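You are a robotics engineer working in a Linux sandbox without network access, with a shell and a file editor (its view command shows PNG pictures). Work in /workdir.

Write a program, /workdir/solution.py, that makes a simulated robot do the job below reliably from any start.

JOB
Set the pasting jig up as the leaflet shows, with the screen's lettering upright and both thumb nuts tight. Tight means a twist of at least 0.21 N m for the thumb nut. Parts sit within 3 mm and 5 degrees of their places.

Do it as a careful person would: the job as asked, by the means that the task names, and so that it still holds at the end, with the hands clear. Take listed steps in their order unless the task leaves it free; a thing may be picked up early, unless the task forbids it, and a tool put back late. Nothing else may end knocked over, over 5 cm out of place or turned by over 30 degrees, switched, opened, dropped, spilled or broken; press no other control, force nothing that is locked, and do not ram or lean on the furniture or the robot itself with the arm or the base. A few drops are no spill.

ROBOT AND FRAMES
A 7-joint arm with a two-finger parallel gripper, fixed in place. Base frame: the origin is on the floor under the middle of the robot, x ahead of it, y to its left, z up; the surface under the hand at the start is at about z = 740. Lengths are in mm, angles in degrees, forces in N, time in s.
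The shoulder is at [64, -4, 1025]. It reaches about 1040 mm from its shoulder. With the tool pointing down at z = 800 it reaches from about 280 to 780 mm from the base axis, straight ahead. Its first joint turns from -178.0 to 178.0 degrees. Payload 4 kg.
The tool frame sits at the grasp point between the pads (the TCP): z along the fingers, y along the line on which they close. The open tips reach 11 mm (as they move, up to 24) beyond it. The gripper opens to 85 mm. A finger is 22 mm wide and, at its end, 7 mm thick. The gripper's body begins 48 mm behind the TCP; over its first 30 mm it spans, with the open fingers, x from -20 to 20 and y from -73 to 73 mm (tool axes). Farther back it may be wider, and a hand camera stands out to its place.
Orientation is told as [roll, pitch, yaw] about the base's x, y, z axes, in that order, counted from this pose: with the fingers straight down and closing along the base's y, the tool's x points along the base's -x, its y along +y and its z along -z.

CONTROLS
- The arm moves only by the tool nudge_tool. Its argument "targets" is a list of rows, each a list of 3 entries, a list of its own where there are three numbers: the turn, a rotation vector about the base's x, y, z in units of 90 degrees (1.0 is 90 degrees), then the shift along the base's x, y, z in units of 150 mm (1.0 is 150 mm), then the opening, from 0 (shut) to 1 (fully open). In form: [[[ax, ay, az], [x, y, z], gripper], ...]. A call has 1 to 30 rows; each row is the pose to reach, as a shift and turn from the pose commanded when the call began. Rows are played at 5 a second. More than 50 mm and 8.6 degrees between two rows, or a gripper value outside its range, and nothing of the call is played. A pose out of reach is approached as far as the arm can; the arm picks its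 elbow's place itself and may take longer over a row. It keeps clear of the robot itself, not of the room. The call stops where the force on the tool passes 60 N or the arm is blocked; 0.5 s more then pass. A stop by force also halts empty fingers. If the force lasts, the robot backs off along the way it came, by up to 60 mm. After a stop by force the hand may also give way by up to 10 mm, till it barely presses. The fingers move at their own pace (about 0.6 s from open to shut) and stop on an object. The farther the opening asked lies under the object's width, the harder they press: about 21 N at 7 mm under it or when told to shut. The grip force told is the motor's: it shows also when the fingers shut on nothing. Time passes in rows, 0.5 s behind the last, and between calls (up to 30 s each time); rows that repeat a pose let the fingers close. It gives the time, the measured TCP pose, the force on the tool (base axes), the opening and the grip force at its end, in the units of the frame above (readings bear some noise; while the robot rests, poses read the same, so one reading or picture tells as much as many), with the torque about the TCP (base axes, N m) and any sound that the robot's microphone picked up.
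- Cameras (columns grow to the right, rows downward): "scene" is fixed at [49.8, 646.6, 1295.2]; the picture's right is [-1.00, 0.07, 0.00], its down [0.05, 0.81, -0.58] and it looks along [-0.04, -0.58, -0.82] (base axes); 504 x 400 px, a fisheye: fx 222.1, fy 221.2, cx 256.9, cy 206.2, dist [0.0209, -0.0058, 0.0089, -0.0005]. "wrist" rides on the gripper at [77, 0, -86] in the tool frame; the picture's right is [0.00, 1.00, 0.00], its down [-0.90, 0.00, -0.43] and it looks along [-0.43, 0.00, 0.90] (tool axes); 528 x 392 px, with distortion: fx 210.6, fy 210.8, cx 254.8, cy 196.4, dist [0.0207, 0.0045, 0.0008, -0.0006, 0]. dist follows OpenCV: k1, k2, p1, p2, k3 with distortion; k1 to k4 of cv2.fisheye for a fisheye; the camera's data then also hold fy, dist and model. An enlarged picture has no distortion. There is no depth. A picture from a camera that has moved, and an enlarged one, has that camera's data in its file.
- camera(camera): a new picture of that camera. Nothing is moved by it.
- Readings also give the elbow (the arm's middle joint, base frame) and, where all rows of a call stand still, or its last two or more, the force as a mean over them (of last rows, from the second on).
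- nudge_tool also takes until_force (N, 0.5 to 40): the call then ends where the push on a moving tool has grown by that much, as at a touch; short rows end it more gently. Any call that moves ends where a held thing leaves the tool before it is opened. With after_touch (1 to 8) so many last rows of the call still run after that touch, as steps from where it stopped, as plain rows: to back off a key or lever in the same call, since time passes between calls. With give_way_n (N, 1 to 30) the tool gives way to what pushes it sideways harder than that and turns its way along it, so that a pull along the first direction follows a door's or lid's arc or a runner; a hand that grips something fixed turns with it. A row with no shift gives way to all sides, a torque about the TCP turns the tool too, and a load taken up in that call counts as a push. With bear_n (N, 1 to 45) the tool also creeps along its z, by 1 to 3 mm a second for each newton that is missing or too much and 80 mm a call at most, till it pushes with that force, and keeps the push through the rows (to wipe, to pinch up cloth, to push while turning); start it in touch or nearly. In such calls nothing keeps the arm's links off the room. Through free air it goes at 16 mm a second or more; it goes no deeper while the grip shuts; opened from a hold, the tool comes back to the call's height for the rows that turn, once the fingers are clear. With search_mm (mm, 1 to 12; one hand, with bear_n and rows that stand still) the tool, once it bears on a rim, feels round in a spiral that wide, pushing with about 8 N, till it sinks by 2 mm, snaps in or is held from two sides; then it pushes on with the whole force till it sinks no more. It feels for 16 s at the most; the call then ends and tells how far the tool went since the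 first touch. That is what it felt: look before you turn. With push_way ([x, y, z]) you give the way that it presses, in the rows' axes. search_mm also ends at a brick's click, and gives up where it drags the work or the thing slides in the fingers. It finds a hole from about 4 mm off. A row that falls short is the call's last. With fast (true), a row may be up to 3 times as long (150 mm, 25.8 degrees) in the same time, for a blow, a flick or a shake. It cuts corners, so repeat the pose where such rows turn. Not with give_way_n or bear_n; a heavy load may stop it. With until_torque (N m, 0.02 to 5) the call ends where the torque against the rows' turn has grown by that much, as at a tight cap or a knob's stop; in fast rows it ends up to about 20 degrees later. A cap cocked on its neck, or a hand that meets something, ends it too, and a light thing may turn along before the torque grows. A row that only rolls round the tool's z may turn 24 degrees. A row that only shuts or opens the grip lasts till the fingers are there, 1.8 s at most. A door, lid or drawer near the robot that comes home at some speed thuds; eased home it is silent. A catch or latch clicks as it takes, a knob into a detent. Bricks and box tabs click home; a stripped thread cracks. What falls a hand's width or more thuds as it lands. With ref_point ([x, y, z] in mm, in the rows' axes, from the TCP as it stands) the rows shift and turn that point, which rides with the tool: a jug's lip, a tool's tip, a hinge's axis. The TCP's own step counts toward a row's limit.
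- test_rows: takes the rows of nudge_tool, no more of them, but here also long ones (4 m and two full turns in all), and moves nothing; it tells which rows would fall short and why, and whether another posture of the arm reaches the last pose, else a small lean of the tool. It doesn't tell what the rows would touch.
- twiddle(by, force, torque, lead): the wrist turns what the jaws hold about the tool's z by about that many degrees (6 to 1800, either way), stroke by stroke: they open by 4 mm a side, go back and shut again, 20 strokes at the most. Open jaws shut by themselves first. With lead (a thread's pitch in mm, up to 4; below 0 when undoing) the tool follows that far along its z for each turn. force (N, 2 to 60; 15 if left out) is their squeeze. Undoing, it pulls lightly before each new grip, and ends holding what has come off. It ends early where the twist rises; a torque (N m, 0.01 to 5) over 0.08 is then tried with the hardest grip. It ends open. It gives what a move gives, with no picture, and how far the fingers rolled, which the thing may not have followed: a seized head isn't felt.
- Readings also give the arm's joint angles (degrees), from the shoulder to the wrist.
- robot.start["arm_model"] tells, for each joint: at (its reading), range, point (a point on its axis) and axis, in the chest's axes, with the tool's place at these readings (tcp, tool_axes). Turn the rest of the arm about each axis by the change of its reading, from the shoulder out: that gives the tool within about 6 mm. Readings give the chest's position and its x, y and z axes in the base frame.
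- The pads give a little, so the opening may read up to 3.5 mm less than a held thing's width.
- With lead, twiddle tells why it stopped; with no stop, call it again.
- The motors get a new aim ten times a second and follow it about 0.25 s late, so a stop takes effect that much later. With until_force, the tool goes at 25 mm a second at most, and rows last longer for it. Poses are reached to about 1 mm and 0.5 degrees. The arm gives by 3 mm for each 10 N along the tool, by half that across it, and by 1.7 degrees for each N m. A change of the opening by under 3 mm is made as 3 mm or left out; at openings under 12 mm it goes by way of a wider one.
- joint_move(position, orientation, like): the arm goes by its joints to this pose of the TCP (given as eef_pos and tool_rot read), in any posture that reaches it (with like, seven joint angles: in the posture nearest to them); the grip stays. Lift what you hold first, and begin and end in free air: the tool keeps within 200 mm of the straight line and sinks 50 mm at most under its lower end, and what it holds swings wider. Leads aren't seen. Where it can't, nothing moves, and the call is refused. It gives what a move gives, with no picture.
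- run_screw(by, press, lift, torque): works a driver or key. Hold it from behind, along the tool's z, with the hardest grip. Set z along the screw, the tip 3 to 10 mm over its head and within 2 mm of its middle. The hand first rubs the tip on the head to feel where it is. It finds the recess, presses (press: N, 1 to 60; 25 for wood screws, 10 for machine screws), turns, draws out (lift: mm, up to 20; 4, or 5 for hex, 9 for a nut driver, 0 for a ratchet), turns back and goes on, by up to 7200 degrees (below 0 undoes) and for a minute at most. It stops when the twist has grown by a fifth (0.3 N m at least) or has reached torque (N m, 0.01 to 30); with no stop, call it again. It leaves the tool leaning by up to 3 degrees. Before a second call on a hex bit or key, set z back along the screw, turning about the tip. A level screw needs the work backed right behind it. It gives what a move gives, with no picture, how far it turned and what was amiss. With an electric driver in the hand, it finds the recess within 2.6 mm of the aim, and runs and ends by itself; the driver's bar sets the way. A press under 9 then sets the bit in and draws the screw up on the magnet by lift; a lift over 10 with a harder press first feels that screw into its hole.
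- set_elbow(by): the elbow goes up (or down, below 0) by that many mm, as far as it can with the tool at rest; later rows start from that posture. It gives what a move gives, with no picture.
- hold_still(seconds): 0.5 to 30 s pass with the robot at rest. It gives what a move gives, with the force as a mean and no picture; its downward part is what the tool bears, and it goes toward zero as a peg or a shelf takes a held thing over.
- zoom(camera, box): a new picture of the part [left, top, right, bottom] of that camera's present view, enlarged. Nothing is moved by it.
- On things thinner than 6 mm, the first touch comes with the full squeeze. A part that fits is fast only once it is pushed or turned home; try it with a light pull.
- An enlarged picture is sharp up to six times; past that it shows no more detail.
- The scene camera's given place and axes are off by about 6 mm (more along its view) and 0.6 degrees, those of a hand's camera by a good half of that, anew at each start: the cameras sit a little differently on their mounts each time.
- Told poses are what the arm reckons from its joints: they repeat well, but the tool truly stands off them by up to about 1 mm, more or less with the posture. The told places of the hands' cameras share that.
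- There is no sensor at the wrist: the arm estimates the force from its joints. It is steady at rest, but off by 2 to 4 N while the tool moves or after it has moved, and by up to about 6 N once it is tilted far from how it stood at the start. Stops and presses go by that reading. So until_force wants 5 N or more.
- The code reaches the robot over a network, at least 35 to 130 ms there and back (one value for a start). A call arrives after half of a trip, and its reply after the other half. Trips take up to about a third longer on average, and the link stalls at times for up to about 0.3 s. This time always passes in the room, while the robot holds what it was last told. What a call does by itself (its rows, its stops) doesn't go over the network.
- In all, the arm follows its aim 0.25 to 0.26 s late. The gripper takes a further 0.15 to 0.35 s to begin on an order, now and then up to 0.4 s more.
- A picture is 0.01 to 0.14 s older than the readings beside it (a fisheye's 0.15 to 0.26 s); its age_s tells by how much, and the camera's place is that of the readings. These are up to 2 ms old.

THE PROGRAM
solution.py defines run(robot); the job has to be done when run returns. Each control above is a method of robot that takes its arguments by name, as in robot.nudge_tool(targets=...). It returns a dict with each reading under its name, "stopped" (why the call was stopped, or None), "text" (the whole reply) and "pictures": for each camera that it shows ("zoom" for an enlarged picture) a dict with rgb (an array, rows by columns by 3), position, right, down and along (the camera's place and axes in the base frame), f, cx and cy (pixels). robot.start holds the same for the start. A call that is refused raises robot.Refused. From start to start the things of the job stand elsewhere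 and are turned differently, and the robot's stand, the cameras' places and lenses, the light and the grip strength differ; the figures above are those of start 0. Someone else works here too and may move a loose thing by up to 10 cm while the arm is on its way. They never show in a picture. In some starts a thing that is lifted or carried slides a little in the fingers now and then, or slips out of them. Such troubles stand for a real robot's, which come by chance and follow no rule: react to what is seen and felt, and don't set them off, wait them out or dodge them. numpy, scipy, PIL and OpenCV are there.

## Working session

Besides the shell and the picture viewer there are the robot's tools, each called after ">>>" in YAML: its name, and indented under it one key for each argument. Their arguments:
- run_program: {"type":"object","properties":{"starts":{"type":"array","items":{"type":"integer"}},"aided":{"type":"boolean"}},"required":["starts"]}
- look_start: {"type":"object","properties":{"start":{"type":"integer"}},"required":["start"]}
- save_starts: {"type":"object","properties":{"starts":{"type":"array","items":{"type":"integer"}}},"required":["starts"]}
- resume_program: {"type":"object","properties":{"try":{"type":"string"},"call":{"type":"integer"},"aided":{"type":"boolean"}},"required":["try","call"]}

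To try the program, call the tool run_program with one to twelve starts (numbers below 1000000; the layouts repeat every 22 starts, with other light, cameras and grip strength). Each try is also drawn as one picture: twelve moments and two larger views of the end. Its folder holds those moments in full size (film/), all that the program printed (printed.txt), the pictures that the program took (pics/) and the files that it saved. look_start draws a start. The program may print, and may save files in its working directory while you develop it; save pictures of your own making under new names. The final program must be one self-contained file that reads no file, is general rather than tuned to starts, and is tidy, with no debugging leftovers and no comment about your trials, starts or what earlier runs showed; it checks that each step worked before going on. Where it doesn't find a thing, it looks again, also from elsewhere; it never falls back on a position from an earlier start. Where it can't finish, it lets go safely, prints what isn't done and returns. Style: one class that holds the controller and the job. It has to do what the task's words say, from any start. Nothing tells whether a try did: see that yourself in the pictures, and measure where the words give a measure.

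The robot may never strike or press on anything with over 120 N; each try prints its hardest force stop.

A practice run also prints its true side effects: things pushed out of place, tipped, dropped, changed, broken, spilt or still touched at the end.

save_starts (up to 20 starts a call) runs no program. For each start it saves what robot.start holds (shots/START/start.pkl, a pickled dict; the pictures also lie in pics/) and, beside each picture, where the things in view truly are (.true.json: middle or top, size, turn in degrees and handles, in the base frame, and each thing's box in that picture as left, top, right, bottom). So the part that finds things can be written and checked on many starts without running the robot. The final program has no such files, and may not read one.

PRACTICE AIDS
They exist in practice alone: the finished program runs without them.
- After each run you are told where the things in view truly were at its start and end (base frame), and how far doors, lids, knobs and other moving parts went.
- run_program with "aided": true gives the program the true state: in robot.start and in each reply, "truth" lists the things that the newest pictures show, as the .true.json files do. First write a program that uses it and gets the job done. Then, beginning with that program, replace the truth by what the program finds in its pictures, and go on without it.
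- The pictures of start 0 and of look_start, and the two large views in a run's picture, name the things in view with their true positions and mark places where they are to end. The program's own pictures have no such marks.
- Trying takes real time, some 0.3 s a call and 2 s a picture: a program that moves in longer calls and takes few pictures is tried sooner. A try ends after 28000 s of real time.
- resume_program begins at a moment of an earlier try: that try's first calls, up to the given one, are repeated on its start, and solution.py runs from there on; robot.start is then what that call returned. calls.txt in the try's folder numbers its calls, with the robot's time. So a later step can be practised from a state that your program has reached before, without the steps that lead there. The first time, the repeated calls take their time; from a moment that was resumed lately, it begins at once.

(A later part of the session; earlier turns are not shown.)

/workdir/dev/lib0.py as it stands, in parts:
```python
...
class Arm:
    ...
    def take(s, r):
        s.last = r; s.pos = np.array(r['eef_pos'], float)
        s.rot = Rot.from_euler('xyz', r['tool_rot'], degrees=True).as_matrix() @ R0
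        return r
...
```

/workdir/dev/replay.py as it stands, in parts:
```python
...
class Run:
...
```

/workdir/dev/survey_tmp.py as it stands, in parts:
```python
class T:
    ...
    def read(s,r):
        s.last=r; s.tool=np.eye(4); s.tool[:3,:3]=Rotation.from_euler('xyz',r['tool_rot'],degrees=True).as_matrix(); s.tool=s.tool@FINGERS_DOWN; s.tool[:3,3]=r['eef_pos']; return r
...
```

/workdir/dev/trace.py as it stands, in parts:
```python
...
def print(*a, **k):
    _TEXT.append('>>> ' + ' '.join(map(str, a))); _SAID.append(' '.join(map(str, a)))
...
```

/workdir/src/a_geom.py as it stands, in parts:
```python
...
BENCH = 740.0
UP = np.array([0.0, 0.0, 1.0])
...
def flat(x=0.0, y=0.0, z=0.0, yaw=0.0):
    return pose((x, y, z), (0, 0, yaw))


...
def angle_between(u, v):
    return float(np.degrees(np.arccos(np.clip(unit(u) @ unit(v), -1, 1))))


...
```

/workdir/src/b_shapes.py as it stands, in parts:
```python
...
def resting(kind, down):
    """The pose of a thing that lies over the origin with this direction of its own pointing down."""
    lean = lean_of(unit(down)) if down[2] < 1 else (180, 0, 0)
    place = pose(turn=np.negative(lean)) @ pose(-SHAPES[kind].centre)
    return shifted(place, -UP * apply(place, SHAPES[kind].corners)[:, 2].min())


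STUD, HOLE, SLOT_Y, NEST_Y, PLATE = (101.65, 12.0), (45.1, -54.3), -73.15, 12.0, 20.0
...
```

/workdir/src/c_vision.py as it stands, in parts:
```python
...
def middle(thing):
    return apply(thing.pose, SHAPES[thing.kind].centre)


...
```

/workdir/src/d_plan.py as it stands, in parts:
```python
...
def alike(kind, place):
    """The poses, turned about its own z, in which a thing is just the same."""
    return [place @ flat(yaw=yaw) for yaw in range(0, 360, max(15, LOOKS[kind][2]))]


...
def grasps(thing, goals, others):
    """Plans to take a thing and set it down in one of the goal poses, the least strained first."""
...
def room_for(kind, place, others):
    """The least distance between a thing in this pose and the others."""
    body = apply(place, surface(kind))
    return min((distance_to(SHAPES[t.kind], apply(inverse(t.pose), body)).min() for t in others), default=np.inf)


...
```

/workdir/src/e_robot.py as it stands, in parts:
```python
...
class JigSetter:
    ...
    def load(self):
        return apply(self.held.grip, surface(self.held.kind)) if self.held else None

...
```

```bash
cd /workdir && cat > dev/joints.py <<'EOF'
import pickle,sys,numpy as np
d=sys.argv[1]; a,b=int(sys.argv[2]),int(sys.argv[3])
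E=pickle.load(open(f'runs/{d}/elbow.pkl','rb'))
for r in E:
    if a<=r[0]<=b: print(r[0],'dt %.1f'%r[1],'el',np.round(r[2:5]).astype(int),'nom',np.round(r[5:8]).astype(int),'tcp',np.round(r[8:11]).astype(int),'j',np.round(r[11:]).astype(int))
EOF
ls runs/029_start257; grep -v "  jig\|  held\|  lower" runs/029_start257/trace.txt | cut -c1-230 | sed -n 1,200p
```

```text
calls.txt
elbow.pkl
film
film.png
log.pkl
pics
printed.txt
solution.py
trace.txt
[  2    4] found jig 0.80/0.86/1.00 0.86/0.86/1.00
[  4    8] found leaflet 0.43/0.65/0.87 0.85/0.84/0.82
[ 17   28] cal [-1.78  0.46 11.4   0.03 -0.47  0.16] [356.14 554.83 740.  ] -0.0 [220. 160. 114.] [0.89, 0.89, 0.89, 0.89, 0.94, 0.93, 0.93, 0.93, 0.97, 0.97, 0.96, 0.96, 0.89, 0.89, 0.89, 0.89, 0.89, 0.89, 0.88, 0.89, 0.94, 0.94,
[ 29   46] search [('screen', [455.0, 371.0, 754.0], 0), ('chalkboard', [230.0, 370.0, 750.0], 0), ('holder', [584.0, 695.0, 750.0], 0), ('squeegee', [584.0, 695.0, 773.0], 0), ('clamp', [68.0, 509.0, 760.0], 0), ('clamp', [2.0, 6
[ 30   46] PLAN chalkboard direct cost 6 w 10 tilt 0 roll -64/-60 tilt2 0
[ 33   67]   part chalkboard True [-0.36  0.08  0.49  0.04 -0.01  0.03] 0.99/0.93/0.82 0.99/0.93/0.82
[ 37   73]  grasped 10.1 35.4
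[ 39   77] DROP chalkboard [331. 527. 838.]
>>> DROP chalkboard
[ 41   80]    failed insert 
>>> the chalkboard slipped out of the fingers
[ 47   90] near [331. 528. 839.] [('chalkboard', [338.0, 530.0, 775.0], 3)] missing []
[ 47   90] search [('chalkboard', [338.0, 530.0, 775.0], 3)] missing []
[ 48   90] PLAN chalkboard direct cost 7 w 10 tilt 3 roll -60/-60 tilt2 0
[ 51  108]   part chalkboard True [-0.06  0.07 -0.06 -0.03 -0.09 -0.02] 1.00/0.86/0.82 1.00/0.86/0.82
[ 55  114]  grasped 10.1 34.5
[ 63  126]  inserted chalkboard [0.37 0.29 0.51]
[ 69  132]  SEATED chalkboard [0.45 0.31 0.43] 0.8 0.99/0.88
[ 70  132] PLAN right stop peg direct cost 6 w 16 tilt 0 roll 10/34 tilt2 0
[ 74  149]   part peg True [ 0.32 -0.23  0.01  0.01 -0.01 -3.27] 0.89/0.73/1.00 0.89/0.73/1.00
[ 77  154]  grasped 16.0 35.2
[ 95  170]  inserted right stop peg [ 0.56 -0.14 -0.31]
[101  176]  SEATED right stop peg [ 0.3  -0.05 -0.14] 0.4 0.88/0.69
[102  176] PLAN left stop peg direct cost 6 w 16 tilt 0 roll 8/27 tilt2 0
[106  186]   part peg True [ 0.02 -0.24  0.05  0.05  0.02 -2.54] 0.92/0.62/1.00 0.92/0.62/1.00
[109  192]  grasped 16.0 34.7
[126  206]  inserted left stop peg [ 0.09 -0.27 -0.04]
[132  212]  SEATED left stop peg [ 0.19  0.05 -0.13] 0.2 0.91/0.65
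[133  212] PLAN screen direct cost 10 w 7 tilt 0 roll -42/-64 tilt2 0
[137  218]   part screen True [-0.34 -0.44  0.26 -0.09  0.1  -0.02] 0.99/0.72/0.85 0.99/0.72/0.85
[140  224]  grasped 6.7 34.5
[148  236]  inserted screen [0.17 0.66 0.3 ]
[154  242]  SEATED screen [0.18 1.02 0.45] 1.4 1.00/0.70
[155  242] PLAN right toe clamp direct cost 19 w 22 tilt 5 roll -13/123 tilt2 5
[158  248]   part clamp True [ 0.24 -1.15 -0.34  0.32 -0.08 -0.14] 1.00/0.81/1.00 1.00/0.81/1.00
[161  253]  grasped 22.1 34.8
[163  259] DROP clamp [322. 552. 832.]
>>> DROP clamp
[165  262]    failed insert 
>>> the clamp slipped out of the fingers
[171  270] near [322. 552. 831.] [('clamp', [323.0, 553.0, 787.0], 1)] missing []
[171  270] search [('clamp', [323.0, 553.0, 787.0], 1)] missing []
[172  270] PLAN right toe clamp direct cost 19 w 22 tilt 5 roll -37/123 tilt2 5
[175  306]   part clamp True [-0.32 -1.17 -0.73  0.37 -0.23  0.41] 1.00/0.78/1.00 1.00/0.78/1.00
[178  311]  grasped 22.1 34.9
[192  332]  inserted right toe clamp [ 0.71 -0.1  -0.37]
[198  339]  SEATED right toe clamp [ 0.4  -0.55 -0.9 ] 1.5 0.97/0.87
[199  339] PLAN left toe clamp direct cost 17 w 22 tilt 1 roll 84/-71 tilt2 0
[202  342]   part clamp True [ 0.78 -0.07 -1.08  0.09  0.04 -0.1 ] 0.99/0.90/1.00 0.99/0.90/1.00
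[205  348]  grasped 22.1 35.1
[218  369]  inserted left toe clamp [-0.33  0.29 -0.47]
[224  374]  SEATED left toe clamp [-0.09  0.03 -0.87] 1.0 0.99/0.90
[225  374] PLAN right thumb nut direct cost 10 w 28 tilt 5 roll 3/-38 tilt2 5
[228  382]   part nut True [-0.38 -0.66  0.08  0.02  0.13  0.31] 0.95/0.47/1.00 0.95/0.47/1.00
[232  388]  grasped 27.5 34.6
[234  393] DROP nut [487. 532. 838.]
>>> DROP nut
[236  395]    failed insert 
>>> the nut slipped out of the fingers
[242  404] near [487. 533. 838.] [('nut', [549.0, 532.0, 748.0], 180)] missing []
[242  404] search [('nut', [549.0, 532.0, 748.0], 180)] missing []
[243  404] PLAN right thumb nut direct cost 10 w 28 tilt 5 roll -16/-38 tilt2 5
[246  419]   part nut True [-0.31 -0.51  0.11 -0.    0.01 26.34] 0.97/0.43/1.00 0.98/0.43/1.00
[250  427]  grasped 27.5 34.6
[260  437]  inserted right thumb nut [-0.07  0.06  6.13]
[266  442]  SEATED right thumb nut [-0.12 -0.07  5.49] 0.2 0.99/0.61
[272  515]    ~ fingers rolled: 900.0 | strokes: 6 F [-1.0, -0.1, 0.3] w 41.6
[277  519]  SEATED right thumb nut [0.01 0.62 3.06] 0.6 0.97/0.51
[281  592]    ~ fingers rolled: 900.0 | strokes: 6 F [-0.9, 0.4, -0.8] w 41.6
[286  596]  SEATED right thumb nut [-0.04  0.52  0.64] 0.5 0.98/0.46
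[293  639]    ~ fingers rolled: 331.0 | strokes: 4 | stopped: the twist at the wrist rose to the torque asked for F [-1.2, 0.6, 0.4] w 41.2
[298  643]  SEATED right thumb nut [-0.03  0.35 -0.09] 0.4 1.00/0.67
[301  663]    ~ fingers rolled: 2.0 | strokes: 2 | stopped: the twist at the wrist rose to the torque asked for F [-0.9, 0.5, 0.6] w 42.8
[306  667]  SEATED right thumb nut [0.13 0.06 0.09] 0.2 0.99/0.61
[306  667]    failed choose 
>>> the hand cannot take the nut where it lies
[312  705] near [549. 532. 748.] [('nut', [549.0, 532.0, 748.0], 180)] missing []
[312  705] search [('nut', [549.0, 532.0, 748.0], 180)] missing []
[312  705]    failed choose 
>>> the hand cannot take the nut where it lies
[318  744] near [549. 532. 748.] [('nut', [549.0, 532.0, 743.0], 0)] missing []
[318  744] search [('nut', [549.0, 532.0, 743.0], 0)] missing []
[319  744] PLAN left thumb nut direct cost 29 w 28 tilt 5 roll 9/-55 tilt2 5
[322  760]   part nut True [-0.33 -0.59 -0.3  -0.04  0.07  0.22] 0.81/0.43/1.00 0.83/0.35/1.00
[325  767]  grasped 27.5 34.7
[335  781]  inserted left thumb nut [ 0.06 -0.36  2.87]
[341  787]  SEATED left thumb nut [-0.44 -0.34  0.29] 0.6 0.89/0.66
[344  856]    ~ fingers rolled: 900.0 | strokes: 6 F [0.0, -0.9, 0.5] w 42.8
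[349  860]  SEATED left thumb nut [-0.13  0.44 -1.98] 2.0 0.87/0.59
[356  936]    ~ fingers rolled: 900.0 | strokes: 6 F [-1.0, -0.5, -0.4] w 41.6
[368  950]    failed inspect 0.99/0.53/0.52 0.93/0.79/1.00
>>> the left thumb nut does not sit in its place
[374  958] near [255. 567. 811.] [('nut', [254.0, 567.0, 806.0], 1)] missing []
[374  958] search [('nut', [254.0, 567.0, 806.0], 1)] missing []
[375  958] PLAN left thumb nut direct cost 11 w 28 tilt 1 roll -42/-53 tilt2 0
[377  990]   part nut True [-0.58 -0.35 -0.45  0.19  0.12 -0.54] 0.90/0.40/0.98 0.90/0.39/0.98
[380  996]  grasped 27.5 35.3
[386 1004]    ~ heard: thud | stopped in row 12: the held thing left the tool; the commanded pose is now the measured one F [0.3, 0.5, 0.8] w 0.0
[386 1004]    failed insert 0.33/0.15/0.34 0.51/0.30/0.34
>>> the nut slipped out of the fingers
[392 1012] near [ 299.  542. 1003.] [('nut', [367.0, 583.0, 810.0], 0)] missing []
[392 1012] search [('nut', [367.0, 583.0, 810.0], 0)] missing []
[393 1012] PLAN left thumb nut direct cost 6 w 28 tilt 0 roll -44/55 tilt2 0
[395 1046]   part nut True [-0.28 -0.17 -0.32 -0.08  0.03  0.54] 0.99/0.56/1.00 1.00/0.56/1.00
[400 1053]  grasped 27.5 34.8
[406 1064]    ~ heard: thud | stopped in row 17: the held thing left the tool; the commanded pose is now the measured one F [-0.9, 0.0, -1.3] w 0.0
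[406 1064]    failed insert 0.21/0.35/0.50 0.39/0.32/0.59
>>> the nut slipped out of the fingers
[412 1073] near [ 335.  516. 1070.] [] missing ['nut']
[454 1211] near [356. 555. 740.] [] missing ['nut']
[454 1211] search [] missing ['nut']
[454 1211]    failed choose 
>>> no nut is to be seen
[460 1250] near [ 335.  516. 1070.] [] missing ['nut']
[502 1389] near [356. 555. 740.] [] missing ['nut']
[502 1389] search [] missing ['nut']
[502 1389]    failed choose 
>>> no nut is to be seen
[508 1428] near [ 335.  516. 1070.] [] missing ['nut']
[551 1570] near [356. 555. 740.] [] missing ['nut']
[551 1570] search [] missing ['nut']
[551 1570]    failed choose 
>>> no nut is to be seen
[557 1608] near [ 335.  516. 1070.] [] missing ['nut']
[599 1746] near [356. 555. 740.] [] missing ['nut']
[599 1746] search [] missing ['nut']
[599 1746]    failed choose 
>>> no nut is to be seen
[605 1785] near [ 335.  516. 1070.] [] missing ['nut']
[647 1925] near [356. 555. 740.] [] missing ['nut']
[647 1925] search [] missing ['nut']
[647 1925]    failed choose 
>>> no nut is to be seen
[653 1964] near [ 335.  516. 1070.] [] missing ['nut']
[695 2104] near [356. 555. 740.] [] missing ['nut']
[695 2104] search [] missing ['nut']
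[695 2104]    failed choose 
>>> no nut is to be seen
>>> not done: the left thumb nut
>>> not done: the squeegee
```

```bash
cd /workdir && for d in runs/*; do f=$d/trace.txt; [ -f $f ] || f=$d/printed.txt; n=$(grep -c "slipped out" $f); m=$(grep -c ">>> DROP" $f); [ "$n" != "$m" ] && echo $d slipped $n forced $m $(grep "slipped out" $f | awk '{print $3}' | tr '\n' ' '); done; ls runs | wc -l
```

```text
runs/023_start202 slipped 1 forced 0 clamp
runs/023_start208 slipped 1 forced 0 nut
runs/026_start211 slipped 1 forced 0 squeegee
runs/029_start257 slipped 5 forced 3 chalkboard clamp nut nut nut
runs/029_start263 slipped 4 forced 3 chalkboard peg screen nut
97grep: runs/002_start1/printed.txt: No such file or directory
grep: runs/002_start1/printed.txt: No such file or directory
```

```bash
cd /workdir && cat dev/t24.py; cat dev/replay.py; for s in 250 259 263; do echo == $s; grep -v "  jig\|  held\|  lower\|SEATED\|inserted\|  part\|grasped\|fingers rolled" runs/029_start$s/trace.txt | cut -c1-200 | head -50; done
```

```text
exec(open('/workdir/dev/data.py').read())
SEATS=[("chalkboard",flat(0,12,20)),("peg",flat(*HOLE,6)),("peg",flat(-HOLE[0],HOLE[1],6)),("screen",flat(0,12,24)),("clamp",flat(*STUD,20,180)),("clamp",flat(-STUD[0],12,20)),("nut",flat(*STUD,62)),("nut",flat(-STUD[0],12,62)),("squeegee",flat(0,SLOT_Y,6))]
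want=sys.argv[1]; rng=np.random.default_rng(int(sys.argv[2])); N=int(sys.argv[3]); res=[]
for it in range(N):
    d=DIRS[rng.integers(len(DIRS))]
    th=[Record(kind=k,pose=T,done=False) for k,T in load_truth(d)]; J=[t.pose for t in th if t.kind=='jig'][0]
    spots=[middle(t)[:2] for t in th if t.kind not in('jig','leaflet','holder')]
    idx=rng.choice([i for i,s in enumerate(SEATS) if s[0]==want])
    for kind,seat in SEATS[:idx]:
        t=[t for t in th if t.kind==kind and not t.done][0]; t.done=True; t.pose=J@seat
    t=[t for t in th if t.kind==want and not t.done][0]; others=[o for o in th if o is not t]; goal=J@SEATS[idx][1]
    sides=[-UP]*(want!='squeegee')+list(LOOKS[want][3]); start=t.pose[:2,3]
    while True:
        side=sides[rng.integers(len(sides))]; u=rng.uniform(); xy=start*(1-u)+goal[:2,3]*u+rng.normal(0,35,2)
        t.pose=flat(*xy,BENCH,rng.uniform(0,360))@resting(want,side)
        if room_for(want,t.pose,others)>1: break
    goals=alike(want,goal); t0=time.time(); msg=''
    for hop in range(4):
        p=next(grasps(t,goals,others),None); direct=p is not None
        if not direct: p=next(stagings(t,goals,spots,others),None)
        if p is None: msg+=' NONE'; break
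        msg+=' %s(c%d w%d t%d/%d)'%('direct' if direct else 'staged',p.cost,p.width,angle_between(p.take[:3,2],-UP),angle_between(p.put[:3,2],-UP))
        if direct: break
        t.pose=p.goal
    res.append(direct)
    print(int(d[-3:])%22,side,xy.round(),'range %d'%range_of([*xy,0]),'%.0fs'%(time.time()-t0),msg,flush=True)
print(np.mean(res))
exec(open('/workdir/dev/data.py').read())
class Run:
    def __init__(s,d):
        s.d=d if os.path.isdir(d) else glob.glob('/workdir/runs/'+d+'*')[0]
        s.log=pickle.load(open(s.d+'/log.pkl','rb')); s.files=pics(s.d); s.snaps={}; truth=None; k=0
        for i,e in enumerate(s.log):
            if e[0]=='truth': truth=e[1]
            if e[0]=='snap':
                after=next((x[2] for x in s.log[i:] if x[0] in('after','fail')),e[2])
                s.snaps[e[2]['calls']]=Record(who=e[1],state=e[2],after=after,file=s.files[k],truth=truth); k+=1
    def view(s,c):
        n=s.snaps[c]; st=n.state; p=load_pic(n.file)
        v=make_view(p,st['mount'],st['wood'] if st['wood'] is not None else wood_colour(p['rgb']),(fingers(round(st['width'])),st['tool'])); v.raw=p['rgb']; return v
    def things(s,c,which='after'):
        return [Record(kind=k,pose=T,seat=seat,held=h) for k,T,seat,h in getattr(s.snaps[c],which)['things']]
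    def show(s,c,which='after',hand=False,draw=True):
        v=s.view(c); th=[(t.kind,t.pose) for t in s.things(c,which) if (project(v,middle(t))>-300).all() and (project(v,middle(t))<900).all() and pixel_size(v,middle(t))>0]
        im=overlay(v,th if draw else [],1,hand); cv2.putText(im,'%s %d %s'%(s.d.split('start')[-1],c,s.snaps[c].who),(5,16),0,.55,(255,255,255),2); return im
if __name__=='__main__' and len(sys.argv)>2 and sys.argv[0].endswith('replay.py'):
    ims=[]
    for a in sys.argv[1:]:
        if '_' in a: r=Run(a)
        elif a=='list': print([(c,n.who) for c,n in r.snaps.items()])
        else: ims.append(r.show(int(a.rstrip('sr')),'state' if a[-1]=='s' else 'after',draw=a[-1]!='r'))
    if ims: sheet(ims,min(3,len(ims)) if len(ims)!=4 else 2)
== 250
[  3    6] found jig 0.92/0.83/1.00 0.92/0.83/1.00
[  5   10] found leaflet 0.33/0.54/0.88 0.72/0.76/0.75
[ 18   30] cal [ 0.48  2.15  3.83 -0.2  -0.28  0.23] [305.34 606.58 739.87] 0.1 [251. 196. 154.] [0.95, 0.95, 0.95, 0.95, 0.95, 0.95, 0.95, 0.95, 0.92, 0.93, 0.92, 0.93, 0.92, 0.92, 0.92, 0.92, 0.88, 
[ 30   47] search [('screen', [387.0, 413.0, 754.0], 0), ('chalkboard', [119.0, 412.0, 750.0], 0), ('holder', [516.0, 595.0, 750.0], 0), ('squeegee', [516.0, 595.0, 773.0], 0), ('clamp', [71.0, 678.0,
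[ 31   47] PLAN chalkboard direct cost 7 w 10 tilt 0 roll -75/-67 tilt2 0
[ 39   77] DROP chalkboard [289. 600. 840.]
>>> DROP chalkboard
[ 41   80]    failed insert 
>>> the chalkboard slipped out of the fingers
[ 47   90] near [289. 600. 840.] [('chalkboard', [288.0, 593.0, 775.0], 177)] missing []
[ 47   90] search [('chalkboard', [288.0, 593.0, 775.0], 177)] missing []
[ 47   90]    failed choose 
>>> the hand cannot take the chalkboard where it lies
[ 53  111] near [288. 593. 775.] [('chalkboard', [288.0, 593.0, 775.0], 177)] missing []
[ 53  111] search [('chalkboard', [288.0, 593.0, 775.0], 177)] missing []
[ 53  111]    failed choose 
>>> the hand cannot take the chalkboard where it lies
[ 59  133] near [288. 593. 775.] [('chalkboard', [288.0, 593.0, 775.0], 177)] missing []
[ 59  133] search [('chalkboard', [288.0, 593.0, 775.0], 177)] missing []
[ 59  133]    failed choose 
>>> the hand cannot take the chalkboard where it lies
[ 65  155] near [288. 593. 775.] [('chalkboard', [288.0, 593.0, 775.0], 177)] missing []
[ 65  155] search [('chalkboard', [288.0, 593.0, 775.0], 177)] missing []
[ 65  155]    failed choose 
>>> the hand cannot take the chalkboard where it lies
[ 71  178] near [288. 593. 775.] [('chalkboard', [288.0, 593.0, 775.0], 177)] missing []
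[ 71  178] search [('chalkboard', [288.0, 593.0, 775.0], 177)] missing []
[ 71  178]    failed choose 
>>> the hand cannot take the chalkboard where it lies
[ 77  200] near [288. 593. 775.] [('chalkboard', [289.0, 593.0, 775.0], 176)] missing []
[ 77  200] search [('chalkboard', [289.0, 593.0, 775.0], 176)] missing []
[ 77  200]    failed choose 
>>> the hand cannot take the chalkboard where it lies
[ 83  222] near [289. 593. 775.] [('chalkboard', [288.0, 593.0, 775.0], 3)] missing []
[ 83  222] search [('chalkboard', [288.0, 593.0, 775.0], 3)] missing []
[ 84  222] PLAN chalkboard direct cost 7 w 10 tilt 3 roll -65/-67 tilt2 0
[ 98  257]    ~ stopped in row 10: TOUCH F [-1.8, 0.1, 3.4] w 10.1
[105  262] PLAN right stop peg direct cost 7 w 16 tilt 0 roll 6/28 tilt2 0
[136  304] PLAN left stop peg direct cost 7 w 16 tilt 0 roll 6/20 tilt2 0
[177  341]    ~ stopped in row 8: TOUCH F [-1.2, -1.0, 3.4] w 15.6
[178  359]    ~ the tool went since the first touch: [-1.5, -2.0, -1.4] F [0.4, -1.9, 7.8] w 15.6
[185  365] PLAN screen direct cost 20 w 7 tilt 0 roll -15/114 tilt2 0
[194  381] DROP screen [361. 550. 828.]
>>> DROP screen
[196  384]    failed insert 
>>> the screen slipped out of the fingers
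[202  391] near [361. 550. 828.] [('screen', [388.0, 498.0, 783.0], 26)] missing []
[202  391] search [('screen', [388.0, 498.0, 783.0], 26)] missing []
[203  391] PLAN screen direct cost 33 w 7 tilt 26 roll 66/114 tilt2 0
[206  423]    failed grasp 0.23/0.19/0.85 0.31/0.20/0.75
== 259
[  2    4] found jig 0.87/0.91/1.00 0.91/0.91/1.00
[  4    8] found leaflet 0.27/0.66/0.86 0.78/0.88/0.90
[ 17   29] cal [-0.41  0.43  5.17 -0.41 -0.08 -0.42] [405.68 556.5  740.12] 0.0 [208. 149. 110.] [0.91, 0.91, 0.91, 0.91, 0.93, 0.93, 0.92, 0.93, 0.91, 0.9, 0.9, 0.91, 0.9, 0.89, 0.88, 0.89, 0.93, 0.9
[ 29   47] search [('screen', [488.0, 376.0, 754.0], 0), ('chalkboard', [271.0, 370.0, 750.0], 0), ('holder', [622.0, 556.0, 750.0], 0), ('squeegee', [622.0, 556.0, 773.0], 0), ('clamp', [99.0, 569.0,
[ 30   47] PLAN chalkboard direct cost 6 w 10 tilt 0 roll -57/-56 tilt2 0
[ 39   78] DROP chalkboard [339. 470. 820.]
>>> DROP chalkboard
[ 41   81]    failed insert 
>>> the chalkboard slipped out of the fingers
[ 48   91] near [338. 470. 820.] [('chalkboard', [338.0, 461.0, 768.0], 162)] missing []
[ 48   91] search [('chalkboard', [338.0, 461.0, 768.0], 162)] missing []
[ 48   91]    failed choose 
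>>> the hand cannot take the chalkboard where it lies
[ 54  114] near [338. 461. 768.] [('chalkboard', [338.0, 462.0, 768.0], 162)] missing []
[ 54  114] search [('chalkboard', [338.0, 462.0, 768.0], 162)] missing []
[ 54  114]    failed choose 
>>> the hand cannot take the chalkboard where it lies
[ 60  138] near [338. 462. 768.] [('chalkboard', [338.0, 461.0, 768.0], 162)] missing []
[ 60  138] search [('chalkboard', [338.0, 461.0, 768.0], 162)] missing []
[ 60  138]    failed choose 
>>> the hand cannot take the chalkboard where it lies
[ 66  162] near [338. 461. 768.] [('chalkboard', [338.0, 461.0, 768.0], 162)] missing []
[ 66  162] search [('chalkboard', [338.0, 461.0, 768.0], 162)] missing []
[ 66  162]    failed choose 
>>> the hand cannot take the chalkboard where it lies
[ 72  186] near [338. 461. 768.] [('chalkboard', [338.0, 461.0, 767.0], 162)] missing []
[ 72  186] search [('chalkboard', [338.0, 461.0, 767.0], 162)] missing []
[ 72  186]    failed choose 
>>> the hand cannot take the chalkboard where it lies
[ 78  210] near [338. 461. 767.] [('chalkboard', [338.0, 462.0, 768.0], 162)] missing []
[ 78  210] search [('chalkboard', [338.0, 462.0, 768.0], 162)] missing []
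[ 78  210]    failed choose 
>>> the hand cannot take the chalkboard where it lies
[ 84  234] near [338. 462. 768.] [('chalkboard', [338.0, 461.0, 767.0], 18)] missing []
[ 84  234] search [('chalkboard', [338.0, 461.0, 767.0], 18)] missing []
[ 85  234] PLAN chalkboard direct cost 14 w 10 tilt 18 roll -48/-56 tilt2 0
[107  280] PLAN right stop peg direct cost 7 w 16 tilt 0 roll 14/38 tilt2 0
[116  304] DROP peg [316. 556. 855.]
>>> DROP peg
[118  307]    failed insert 
>>> the peg slipped out of the fingers
[124  315] near [317. 556. 855.] [('peg', [214.0, 552.0, 748.0], 90)] missing []
[124  315] search [('peg', [214.0, 552.0, 748.0], 90)] missing []
[125  315] PLAN right stop peg direct cost 13 w 16 tilt 5 roll 7/39 tilt2 5
[158  355]    ~ stopped in row 9: TOUCH F [0.2, 0.6, 1.3] w 16.0
[159  373]    ~ the tool went since the first touch: [-0.8, -0.6, -1.4] F [1.8, 1.8, 7.4] w 15.6
[166  380] PLAN left stop peg direct cost 79 w 16 tilt 25 roll -71/56 tilt2 65
[209  432] PLAN screen direct cost 9 w 7 tilt 0 roll -8/-57 tilt2 0
[237  472] PLAN right toe clamp direct cost 10 w 22 tilt 10 roll 41/-56 tilt2 10
[264  513] PLAN left toe clamp direct cost 11 w 22 tilt 0 roll -39/113 tilt2 0
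== 263
[  2    4] found jig 0.38/0.46/1.00 0.89/0.53/1.00
[  4    8] found leaflet 0.41/0.53/0.79 1.00/0.75/0.67
[ 18   30] cal [-1.05 -2.02 -4.11 -0.29  0.44 -0.01] [465.68 389.56 740.01] -45.1 [158. 120.  89.] [0.97, 0.97, 0.97, 0.97, 0.97, 0.97, 0.97, 0.96, 0.95, 0.95, 0.95, 0.95, 0.9, 0.89, 0.9, 0.9, 0.9, 0.
[ 30   48] search [('screen', [482.0, 109.0, 754.0], 0), ('chalkboard', [238.0, 367.0, 750.0], 0), ('holder', [567.0, 200.0, 749.0], 0), ('squeegee', [567.0, 200.0, 773.0], 0), ('clamp', [337.0, 554.0
[ 31   48] PLAN chalkboard direct cost 9 w 10 tilt 0 roll 64/-89 tilt2 0
[ 42   86]    ~ stopped in row 6: the held thing left the tool; the commanded pose is now the measured one F [1.0, 1.2, 0.4] w 0.0
[ 42   86]    failed insert 
>>> the chalkboard slipped out of the fingers
[ 49   97] near [474. 398. 820.] [('chalkboard', [471.0, 395.0, 770.0], 0)] missing []
[ 49   97] search [('chalkboard', [471.0, 395.0, 770.0], 0)] missing []
[ 50   97] PLAN chalkboard direct cost 12 w 10 tilt 0 roll -89/-89 tilt2 0
[ 65  128]    ~ stopped in row 10: TOUCH F [1.1, 0.8, 1.4] w 9.9
[ 72  134] PLAN right stop peg direct cost 10 w 16 tilt 0 roll -67/6 tilt2 0
[ 81  158] DROP peg [416. 432. 855.]
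>>> DROP peg
[ 83  160]    failed insert 
>>> the peg slipped out of the fingers
[ 89  170] near [416. 432. 855.] [('peg', [435.0, 404.0, 772.0], 90)] missing []
[ 89  170] search [('peg', [435.0, 404.0, 772.0], 90)] missing []
[ 90  170] PLAN right stop peg direct cost 11 w 16 tilt 5 roll -0/7 tilt2 5
[133  235]    failed choose 
>>> the hand cannot take the peg where it lies
[140  274] near [435. 404. 772.] [('peg', [435.0, 404.0, 772.0], 90)] missing []
[140  274] search [('peg', [435.0, 404.0, 772.0], 90)] missing []
[140  274]    failed choose 
>>> the hand cannot take the peg where it lies
[146  313] near [435. 404. 772.] [('peg', [435.0, 404.0, 772.0], 90)] missing []
[146  313] search [('peg', [435.0, 404.0, 772.0], 90)] missing []
[147  313] PLAN left stop peg direct cost 92 w 16 tilt 30 roll 59/-65 tilt2 60
[187  378] PLAN screen direct cost 13 w 7 tilt 0 roll -50/-89 tilt2 0
[202  401] DROP screen [478. 254. 832.]
>>> DROP screen
[204  403]    failed insert 
>>> the screen slipped out of the fingers
[211  415] near [478. 254. 832.] [('screen', [438.0, 247.0, 766.0], 15)] missing []
[211  415] search [('screen', [438.0, 247.0, 766.0], 15)] missing []
[212  415] PLAN screen direct cost 20 w 7 tilt 15 roll -70/-89 tilt2 0
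[226  463]    ~ stopped in row 15: TOUCH F [-0.4, 2.2, 2.2] w 6.8
[233  469] PLAN right toe clamp direct cost 1 w 22 tilt 0 roll -4/-79 tilt2 0
[260  507] PLAN left toe clamp direct cost 4 w 22 tilt 0 roll -84/81 tilt2 0
[288  545] PLAN right thumb nut direct cost 6 w 28 tilt 0 roll 53/11 tilt2 0
[297  565] DROP nut [524. 319. 837.]
>>> DROP nut
[299  568]    failed insert 
>>> the nut slipped out of the fingers
[305  576] near [524. 318. 838.] [('nut', [447.0, 205.0, 754.0], 90)] missing []
[305  576] search [('nut', [447.0, 205.0, 754.0], 90)] missing []
[306  576] PLAN right thumb nut direct cost 6 w 28 tilt 0 roll 53/-25 tilt2 0
[374  846] PLAN left thumb nut direct cost 84 w 28 tilt 15 roll 30/96 tilt2 75
[479 1153] PLAN squeegee direct cost 3 w 9 tilt 0 roll -37/-89 tilt2 0
```

```bash
cd /workdir && grep -v "  jig\|  held\|  lower\|SEATED\|inserted\|  part\|grasped\|fingers rolled" runs/029_start261/trace.txt | cut -c1-260 | head -70; python3 - <<'EOF'
import pickle,glob,numpy as np
for d in sorted(glob.glob('/workdir/runs/02[89]*')):
    E=np.array([r for r in pickle.load(open(d+'/elbow.pkl','rb')) if len(r)==18])
    fl=E[:,16]<0
    seg=[(int(E[i,0])) for i in range(1,len(E)) if fl[i]!=fl[i-1]]
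    print(d[-12:],'flips at',seg,'j7 range',E[:,17].min().round(),E[:,17].max().round(),'j3',E[:,13].min().round(),E[:,13].max().round(),'j5',E[:,15].min().round(),E[:,15].max().round())
EOF
```

```text
[  3    6] found jig 0.39/0.48/1.00 0.96/0.90/1.00
[  5    9] found leaflet 0.40/0.74/0.77 1.00/0.77/0.83
[ 19   31] cal [ 1.09 -2.25  2.79 -0.28 -0.16 -0.05] [603.54 144.97 740.01] -90.0 [169. 132. 101.] [0.95, 0.95, 0.96, 0.95, 0.97, 0.97, 0.97, 0.97, 0.96, 0.96, 0.96, 0.96, 0.96, 0.96, 0.95, 0.96, 0.92, 0.92, 0.92, 0.92, 0.94, 0.94, 0.94, 0.94, 0.96, 0.96, 0.97
[ 31   48] search [('screen', [443.0, -47.0, 754.0], 0), ('chalkboard', [412.0, 320.0, 751.0], 0), ('holder', [650.0, -62.0, 749.0], 0), ('squeegee', [650.0, -62.0, 773.0], 0), ('clamp', [528.0, 413.0, 762.0], 0), ('clamp', [600.0, 439.0, 761.0], 0), ('nut', [
[ 32   48] PLAN chalkboard direct cost 6 w 10 tilt 0 roll 48/74 tilt2 0
[ 40   80] DROP chalkboard [542. 208. 840.]
>>> DROP chalkboard
[ 42   83]    failed insert 
>>> the chalkboard slipped out of the fingers
[ 48   90] near [542. 208. 840.] [('chalkboard', [514.0, 208.0, 769.0], 19)] missing []
[ 48   90] search [('chalkboard', [514.0, 208.0, 769.0], 19)] missing []
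[ 49   90] PLAN chalkboard direct cost 14 w 10 tilt 19 roll 59/74 tilt2 0
[ 52  112]    failed grasp 0.27/0.13/0.83 0.32/0.37/0.72
>>> the chalkboard is not where it was
[ 59  121] near [514. 208. 769.] [('chalkboard', [453.0, 212.0, 751.0], 0)] missing []
[ 59  121] search [('chalkboard', [453.0, 212.0, 751.0], 0)] missing []
[ 60  121] PLAN chalkboard direct cost 6 w 10 tilt 0 roll 58/74 tilt2 0
[ 76  149]    ~ stopped in row 10: TOUCH F [-2.2, -0.6, 0.1] w 9.9
[ 83  155] PLAN right stop peg direct cost 14 w 16 tilt 5 roll -0/-12 tilt2 5
[ 92  174] DROP peg [628. 253. 856.]
>>> DROP peg
[ 94  178]    failed insert 
>>> the peg slipped out of the fingers
[100  186] near [626. 253. 856.] [('peg', [627.0, 253.0, 786.0], 0)] missing []
[100  186] search [('peg', [627.0, 253.0, 786.0], 0)] missing []
[101  186] PLAN right stop peg direct cost 7 w 16 tilt 0 roll 8/-12 tilt2 0
[129  232]    ~ stopped in row 7: TOUCH F [-0.4, -0.9, -0.8] w 15.6
[130  250]    ~ the tool went since the first touch: [-0.9, -1.1, -1.3] F [-8.0, 0.7, 8.3] w 15.6
[137  256] PLAN left stop peg direct cost 35 w 16 tilt 15 roll -1/-25 tilt2 15
[169  289] PLAN screen direct cost 12 w 7 tilt 0 roll -85/77 tilt2 0
[192  323] PLAN right toe clamp direct cost 3 w 22 tilt 0 roll -16/86 tilt2 0
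[200  338] DROP clamp [588. 169. 832.]
>>> DROP clamp
[202  341]    failed insert 
>>> the clamp slipped out of the fingers
[208  349] near [589. 169. 831.] [('clamp', [615.0, 155.0, 777.0], 90)] missing []
[208  349] search [('clamp', [615.0, 155.0, 777.0], 90)] missing []
[209  349] PLAN right toe clamp direct cost 11 w 22 tilt 0 roll 87/86 tilt2 0
[236  407] PLAN left toe clamp STAGED cost 106 w 24 tilt 30 roll -33/-78 tilt2 60
[259  444]  put down
[260  444] PLAN left toe clamp direct cost 12 w 22 tilt 0 roll 49/-114 tilt2 0
[267  454]    ~ out of reach, approached as far as the arm can: row 1 F [-0.9, -1.4, -0.4] w 36.7
[275  465]    ~ out of reach, approached as far as the arm can: row 1 F [-0.4, -2.2, -1.7] w 22.0
[295  491] PLAN right thumb nut direct cost 7 w 28 tilt 0 roll 33/-40 tilt2 0
[304  508]    ~ out of reach, approached as far as the arm can: row 1 F [-0.9, -1.0, -2.3] w 27.5
[359  744]    ~ out of reach, approached as far as the arm can: row 1 F [2.5, -1.3, -1.2] w 44.9
[368  764]    test 7 cost 7 row 2, 3, 4, 5 (row 2: joint 7 at its end (1 is at the shoulder); short by 113.0 mm and 14.0 degrees; another posture of the arm r
[369  764] PLAN left thumb nut direct cost 7 w 28 tilt 0 roll 21/-60 tilt2 0
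[370  766]    ~ out of reach, approached as far as the arm can: row 1 F [-0.4, -0.7, -1.2] w 43.6
[374  773]    ~ out of reach, approached as far as the arm can: row 2 (row 2: joint 7 at its end (1 is at the shoulder); short by 3.0 mm and 6.0 degrees) F [0.4, -1.3, -0.7] w 43.6
[375  774]    ~ out of reach, approached as far as the arm can: row 3 (row 3: joint 7 at its end (1 is at the shoulder); short by 5.0 mm and 3.0 degrees) F [0.3, -2.0, -0.5] w 43.6
[378  777]    ~ out of reach, approached as far as the arm can: row 4 (row 4: joint 7 at its end (1 is at the shoulder); short by 7.0 mm and 1.0 degrees) F [0.8, -1.0, -1.1] w 43.6
[378  777]    failed grasp 0.98/0.67/1.00 0.98/0.66/1.00
>>> the fingers did not get round the nut
[379  778]    ~ out of reach, approached as far as the arm can: row 3 (row 3: joint 7 at its end (1 is at the shoulder); short by 10.0 mm and 1.0 degrees) F [-0.1, -2.2, -2.6] w 43.6
[380  779]    ~ out of reach, approached as far as the arm can: row 1 F [0.9, -2.2, -2.3] w 43.6
[381  781]    ~ out of reach, approached as far as the arm can: row 3 (row 3: joint 7 at its end (1 is at the shoulder); short by 26.0 mm and 4.0 degrees) F [-0.3, -1.9, -0.2] w 85.1
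[382  782]    ~ out of reach, approached as far as the arm can: row 1 F [-0.2, -2.0, -0.4] w 85.1
[383  783]    ~ out of reach, approached as far as the arm can: row 3 (row 3: joint 7 at its end (1 is at the shoulder); short by 25.0 mm and 4.0 degrees) F [1.0, 0.1, -1.0] w 85.1
>>> it found no way there; nothing moved
[385  788]    ~ out of reach, approached as far as the arm can: row 1 F [0.6, -0.7, -1.8] w 85.1
[386  792]    ~ out of reach, approached as far as the arm can: row 9 (row 9: joint 6, 7 at its end (1 is at the shoulder); short by 13.0 mm and 1.0 degrees) F [-0.1, -0.6, -1.0] w 85.1
[387  793]    ~ out of reach, approached as far as the arm can: row 1 F [-0.3, -0.4, -0.9] w 85.1
[388  794]    ~ out of reach, approached as far as the arm can: row 3 (row 3: joint 6, 7 at its end (1 is at the shoulder); short by 23.0 mm and 2.0 degrees) F [1.5, -0.8, -0.2] w 85.1
>>> it found no way there; nothing moved
[390  798]    ~ out of reach, approached as far as the arm can: row 1 F [-1.2, -1.2, -2.0] w 85.1
[391  801]    ~ out of reach, approached as far as the arm can: row 9 (row 9: joint 6, 7 at its end (1 is at the shoulder); short by 25.0 mm and 1.0 degrees) F [0.7, -1.1, -1.7] w 85.1
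[392  802]    ~ out of reach, approached as far as the arm can: row 1 F [0.7, -1.2, -1.7] w 85.1
[393  803]    ~ out of reach, approached as far as the arm can: row 3 (row 3: joint 6, 7 at its end (1 is at the shoulder); short by 27.0 mm and 1.0 degrees) F [-1.2, -1.2, -2.2] w 85.1
>>> it found no way there; nothing moved
028_start220 flips at [] j7 range -140.0 105.0 j3 -28.0 44.0 j5 -34.0 29.0
028_start223 flips at [] j7 range -151.0 106.0 j3 -46.0 36.0 j5 -31.0 41.0
028_start226 flips at [] j7 range -147.0 167.0 j3 -56.0 57.0 j5 -146.0 25.0
028_start227 flips at [] j7 range -145.0 122.0 j3 -20.0 39.0 j5 -32.0 21.0
028_start229 flips at [] j7 range -142.0 124.0 j3 -29.0 41.0 j5 -31.0 17.0
028_start233 flips at [] j7 range -140.0 124.0 j3 -41.0 41.0 j5 -32.0 44.0
028_start234 flips at [] j7 range -176.0 130.0 j3 -44.0 44.0 j5 -31.0 123.0
028_start236 flips at [301] j7 range -147.0 176.0 j3 -71.0 40.0 j5 -172.0 8.0
028_start238 flips at [] j7 range -140.0 78.0 j3 -38.0 48.0 j5 -38.0 34.0
028_start239 flips at [] j7 range -135.0 142.0 j3 -66.0 38.0 j5 -32.0 32.0
028_start240 flips at [] j7 range -141.0 135.0 j3 -28.0 35.0 j5 -27.0 41.0
028_start241 flips at [] j7 range -136.0 120.0 j3 -28.0 46.0 j5 -35.0 28.0
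029_start243 flips at [242, 299] j7 range -175.0 150.0 j3 -64.0 111.0 j5 -60.0 166.0
029_start244 flips at [143, 172, 250, 289, 317, 439] j7 range -142.0 175.0 j3 -110.0 85.0 j5 -176.0 44.0
029_start246 flips at [337, 374] j7 range -146.0 118.0 j3 -38.0 39.0 j5 -33.0 46.0
029_start247 flips at [196, 205] j7 range -148.0 174.0 j3 -51.0 57.0 j5 -146.0 73.0
029_start250 flips at [] j7 range -147.0 140.0 j3 -34.0 24.0 j5 -20.0 27.0
029_start252 flips at [] j7 range -146.0 142.0 j3 -35.0 25.0 j5 -21.0 32.0
029_start253 flips at [] j7 range -144.0 143.0 j3 -41.0 33.0 j5 -24.0 32.0
029_start254 flips at [] j7 range -139.0 170.0 j3 -66.0 48.0 j5 -38.0 30.0
029_start257 flips at [] j7 range -145.0 118.0 j3 -52.0 42.0 j5 -33.0 35.0
029_start259 flips at [410, 412, 419] j7 range -146.0 176.0 j3 -84.0 51.0 j5 -176.0 23.0
029_start261 flips at [250, 415] j7 range -134.0 176.0 j3 -116.0 38.0 j5 -172.0 39.0
029_start263 flips at [] j7 range -175.0 159.0 j3 -51.0 52.0 j5 -80.0 119.0
```

```bash
cd /workdir && python3 - <<'EOF'
import pickle,numpy as np
s=pickle.load(open('shots/0/start.pkl','rb')) if __import__('os').path.exists('shots/0/start.pkl') else None
import glob
f=sorted(glob.glob('shots/*/start.pkl'))[0]; s=pickle.load(open(f,'rb')); print(f); print(s['arm_model']); print([k for k in s])
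EOF
```

```text
shots/0/start.pkl
{'at': [44.64, 22.7, -7.13, 82.94, 2.85, 74.46, 128.02], 'range': [[-175.0, 175.0], [-126.0, 126.0], [-175.0, 175.0], [2.0, 145.0], [-175.0, 175.0], [-117.0, 117.0], [-175.0, 175.0]], 'point': [[60.0, 0.0, -128.4], [63.8, -3.8, 0.0], [126.0, 48.7, 194.1], [178.8, 109.7, 388.5], [297.6, 271.9, 333.2], [360.3, 352.5, 305.0], [360.3, 352.8, 137.5]], 'axis': [[0.0, 0.0, 1.0], [-0.7026, 0.7116, 0.0], [-0.2746, -0.2711, -0.9226], [-0.7787, 0.6256, 0.0479], [-0.5936, -0.7593, 0.2666], [-0.7878, 0.6159, 0.0], [-0.0008, -0.001, 1.0]], 'slides': [False, False, False, False, False, False, False], 'tcp': [360.4, 352.9, -4.5], 'tool_axes': [[-1.0, 0.0001, -0.0008], [0.0, 1.0, 0.001], [0.0008, 0.001, -1.0]]}
['stopped', 'text', 't', 'eef_pos', 'tool_rot', 'ft_force', 'wrist_torque', 'gripper_width', 'finger_force', 'joint angles', 'elbow', 'chest position', 'chest axes', 'pictures', 'arm_model']
```

```bash
cd /workdir && export OMP_NUM_THREADS=1 && cat > dev/t27.py <<'EOF'
exec(open('/workdir/dev/replay.py').read().split("if __name__")[0])
r=Run('029_start257')
c=[c for c,n in r.snaps.items() if 306<c<313][-1]
st=[e[2] for e in r.log if e[0]=='after' and e[1]=='search' and e[2]['calls']==312][0]
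th=[Record(kind=k,pose=T,seat=s) for k,T,s,h in st['things']]
for t in th: print(t.kind,middle(t).round(),t.seat)
nut=[t for t in th if t.kind=='nut' and not t.seat][0]; J=[t for t in th if t.kind=='jig'][0].pose; others=[t for t in th if t is not nut]
goals=alike('nut',J@flat(-STUD[0],12,62))
print(st['spots'])
t0=time.time(); print('direct',next(grasps(nut,goals,others),None),time.time()-t0)
for down in ((0,1,0),):
  for spot in st['spots']:
    pl=[flat(*spot,BENCH,yaw)@resting('nut',down) for yaw in range(0,360,30)]
    pl=[p for p in pl if room_for('nut',p,others)>20]
    if not pl: continue
    p=next(grasps(nut,pl,others),None)
    q=[next(grasps(Record(kind='nut',pose=x),goals,others),None) for x in pl[::3]]
    print(np.round(spot),len(pl),None if p is None else (round(p.cost),p.width,round(angle_between(p.take[:3,2],-UP)),round(angle_between(p.put[:3,2],-UP))),[None if x is None else round(x.cost) for x in q])
EOF
python3 dev/t27.py
```

```text
jig [356. 555. 777.] None
leaflet [302. 838. 875.] None
screen [356. 568. 778.] screen
holder [584. 695. 750.] None
squeegee [584. 695. 773.] None
clamp [444. 566. 780.] right toe clamp
nut [458. 567. 810.] right thumb nut
peg [401. 500. 771.] right stop peg
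peg [311. 501. 771.] left stop peg
chalkboard [357. 567. 771.] chalkboard
clamp [269. 567. 780.] left toe clamp
nut [549. 532. 748.] None
[array([454.59, 371.4 ]), array([230.05, 370.3 ]), array([583.64, 694.96]), array([ 68.37, 509.25]), array([  2.16, 608.86]), array([572.79, 432.68]), array([575.95, 360.09]), array([174.24, 640.78]), array([120.83, 458.3 ])]
direct None 0.1304919719696045
[455. 371.] 12 None [77, 67, 67, 75]
[230. 370.] 12 None [75, 72, 75, 75]
[ 68. 509.] 12 None [75, 76, 70, 76]
[  2. 609.] 12 None [85, 76, 67, 75]
[573. 433.] 12 None [None, 67, 67, None]
[576. 360.] 12 None [79, 67, 68, 87]
[174. 641.] 12 None [None, 73, 67, 77]
[121. 458.] 12 None [75, 76, 73, 75]
```

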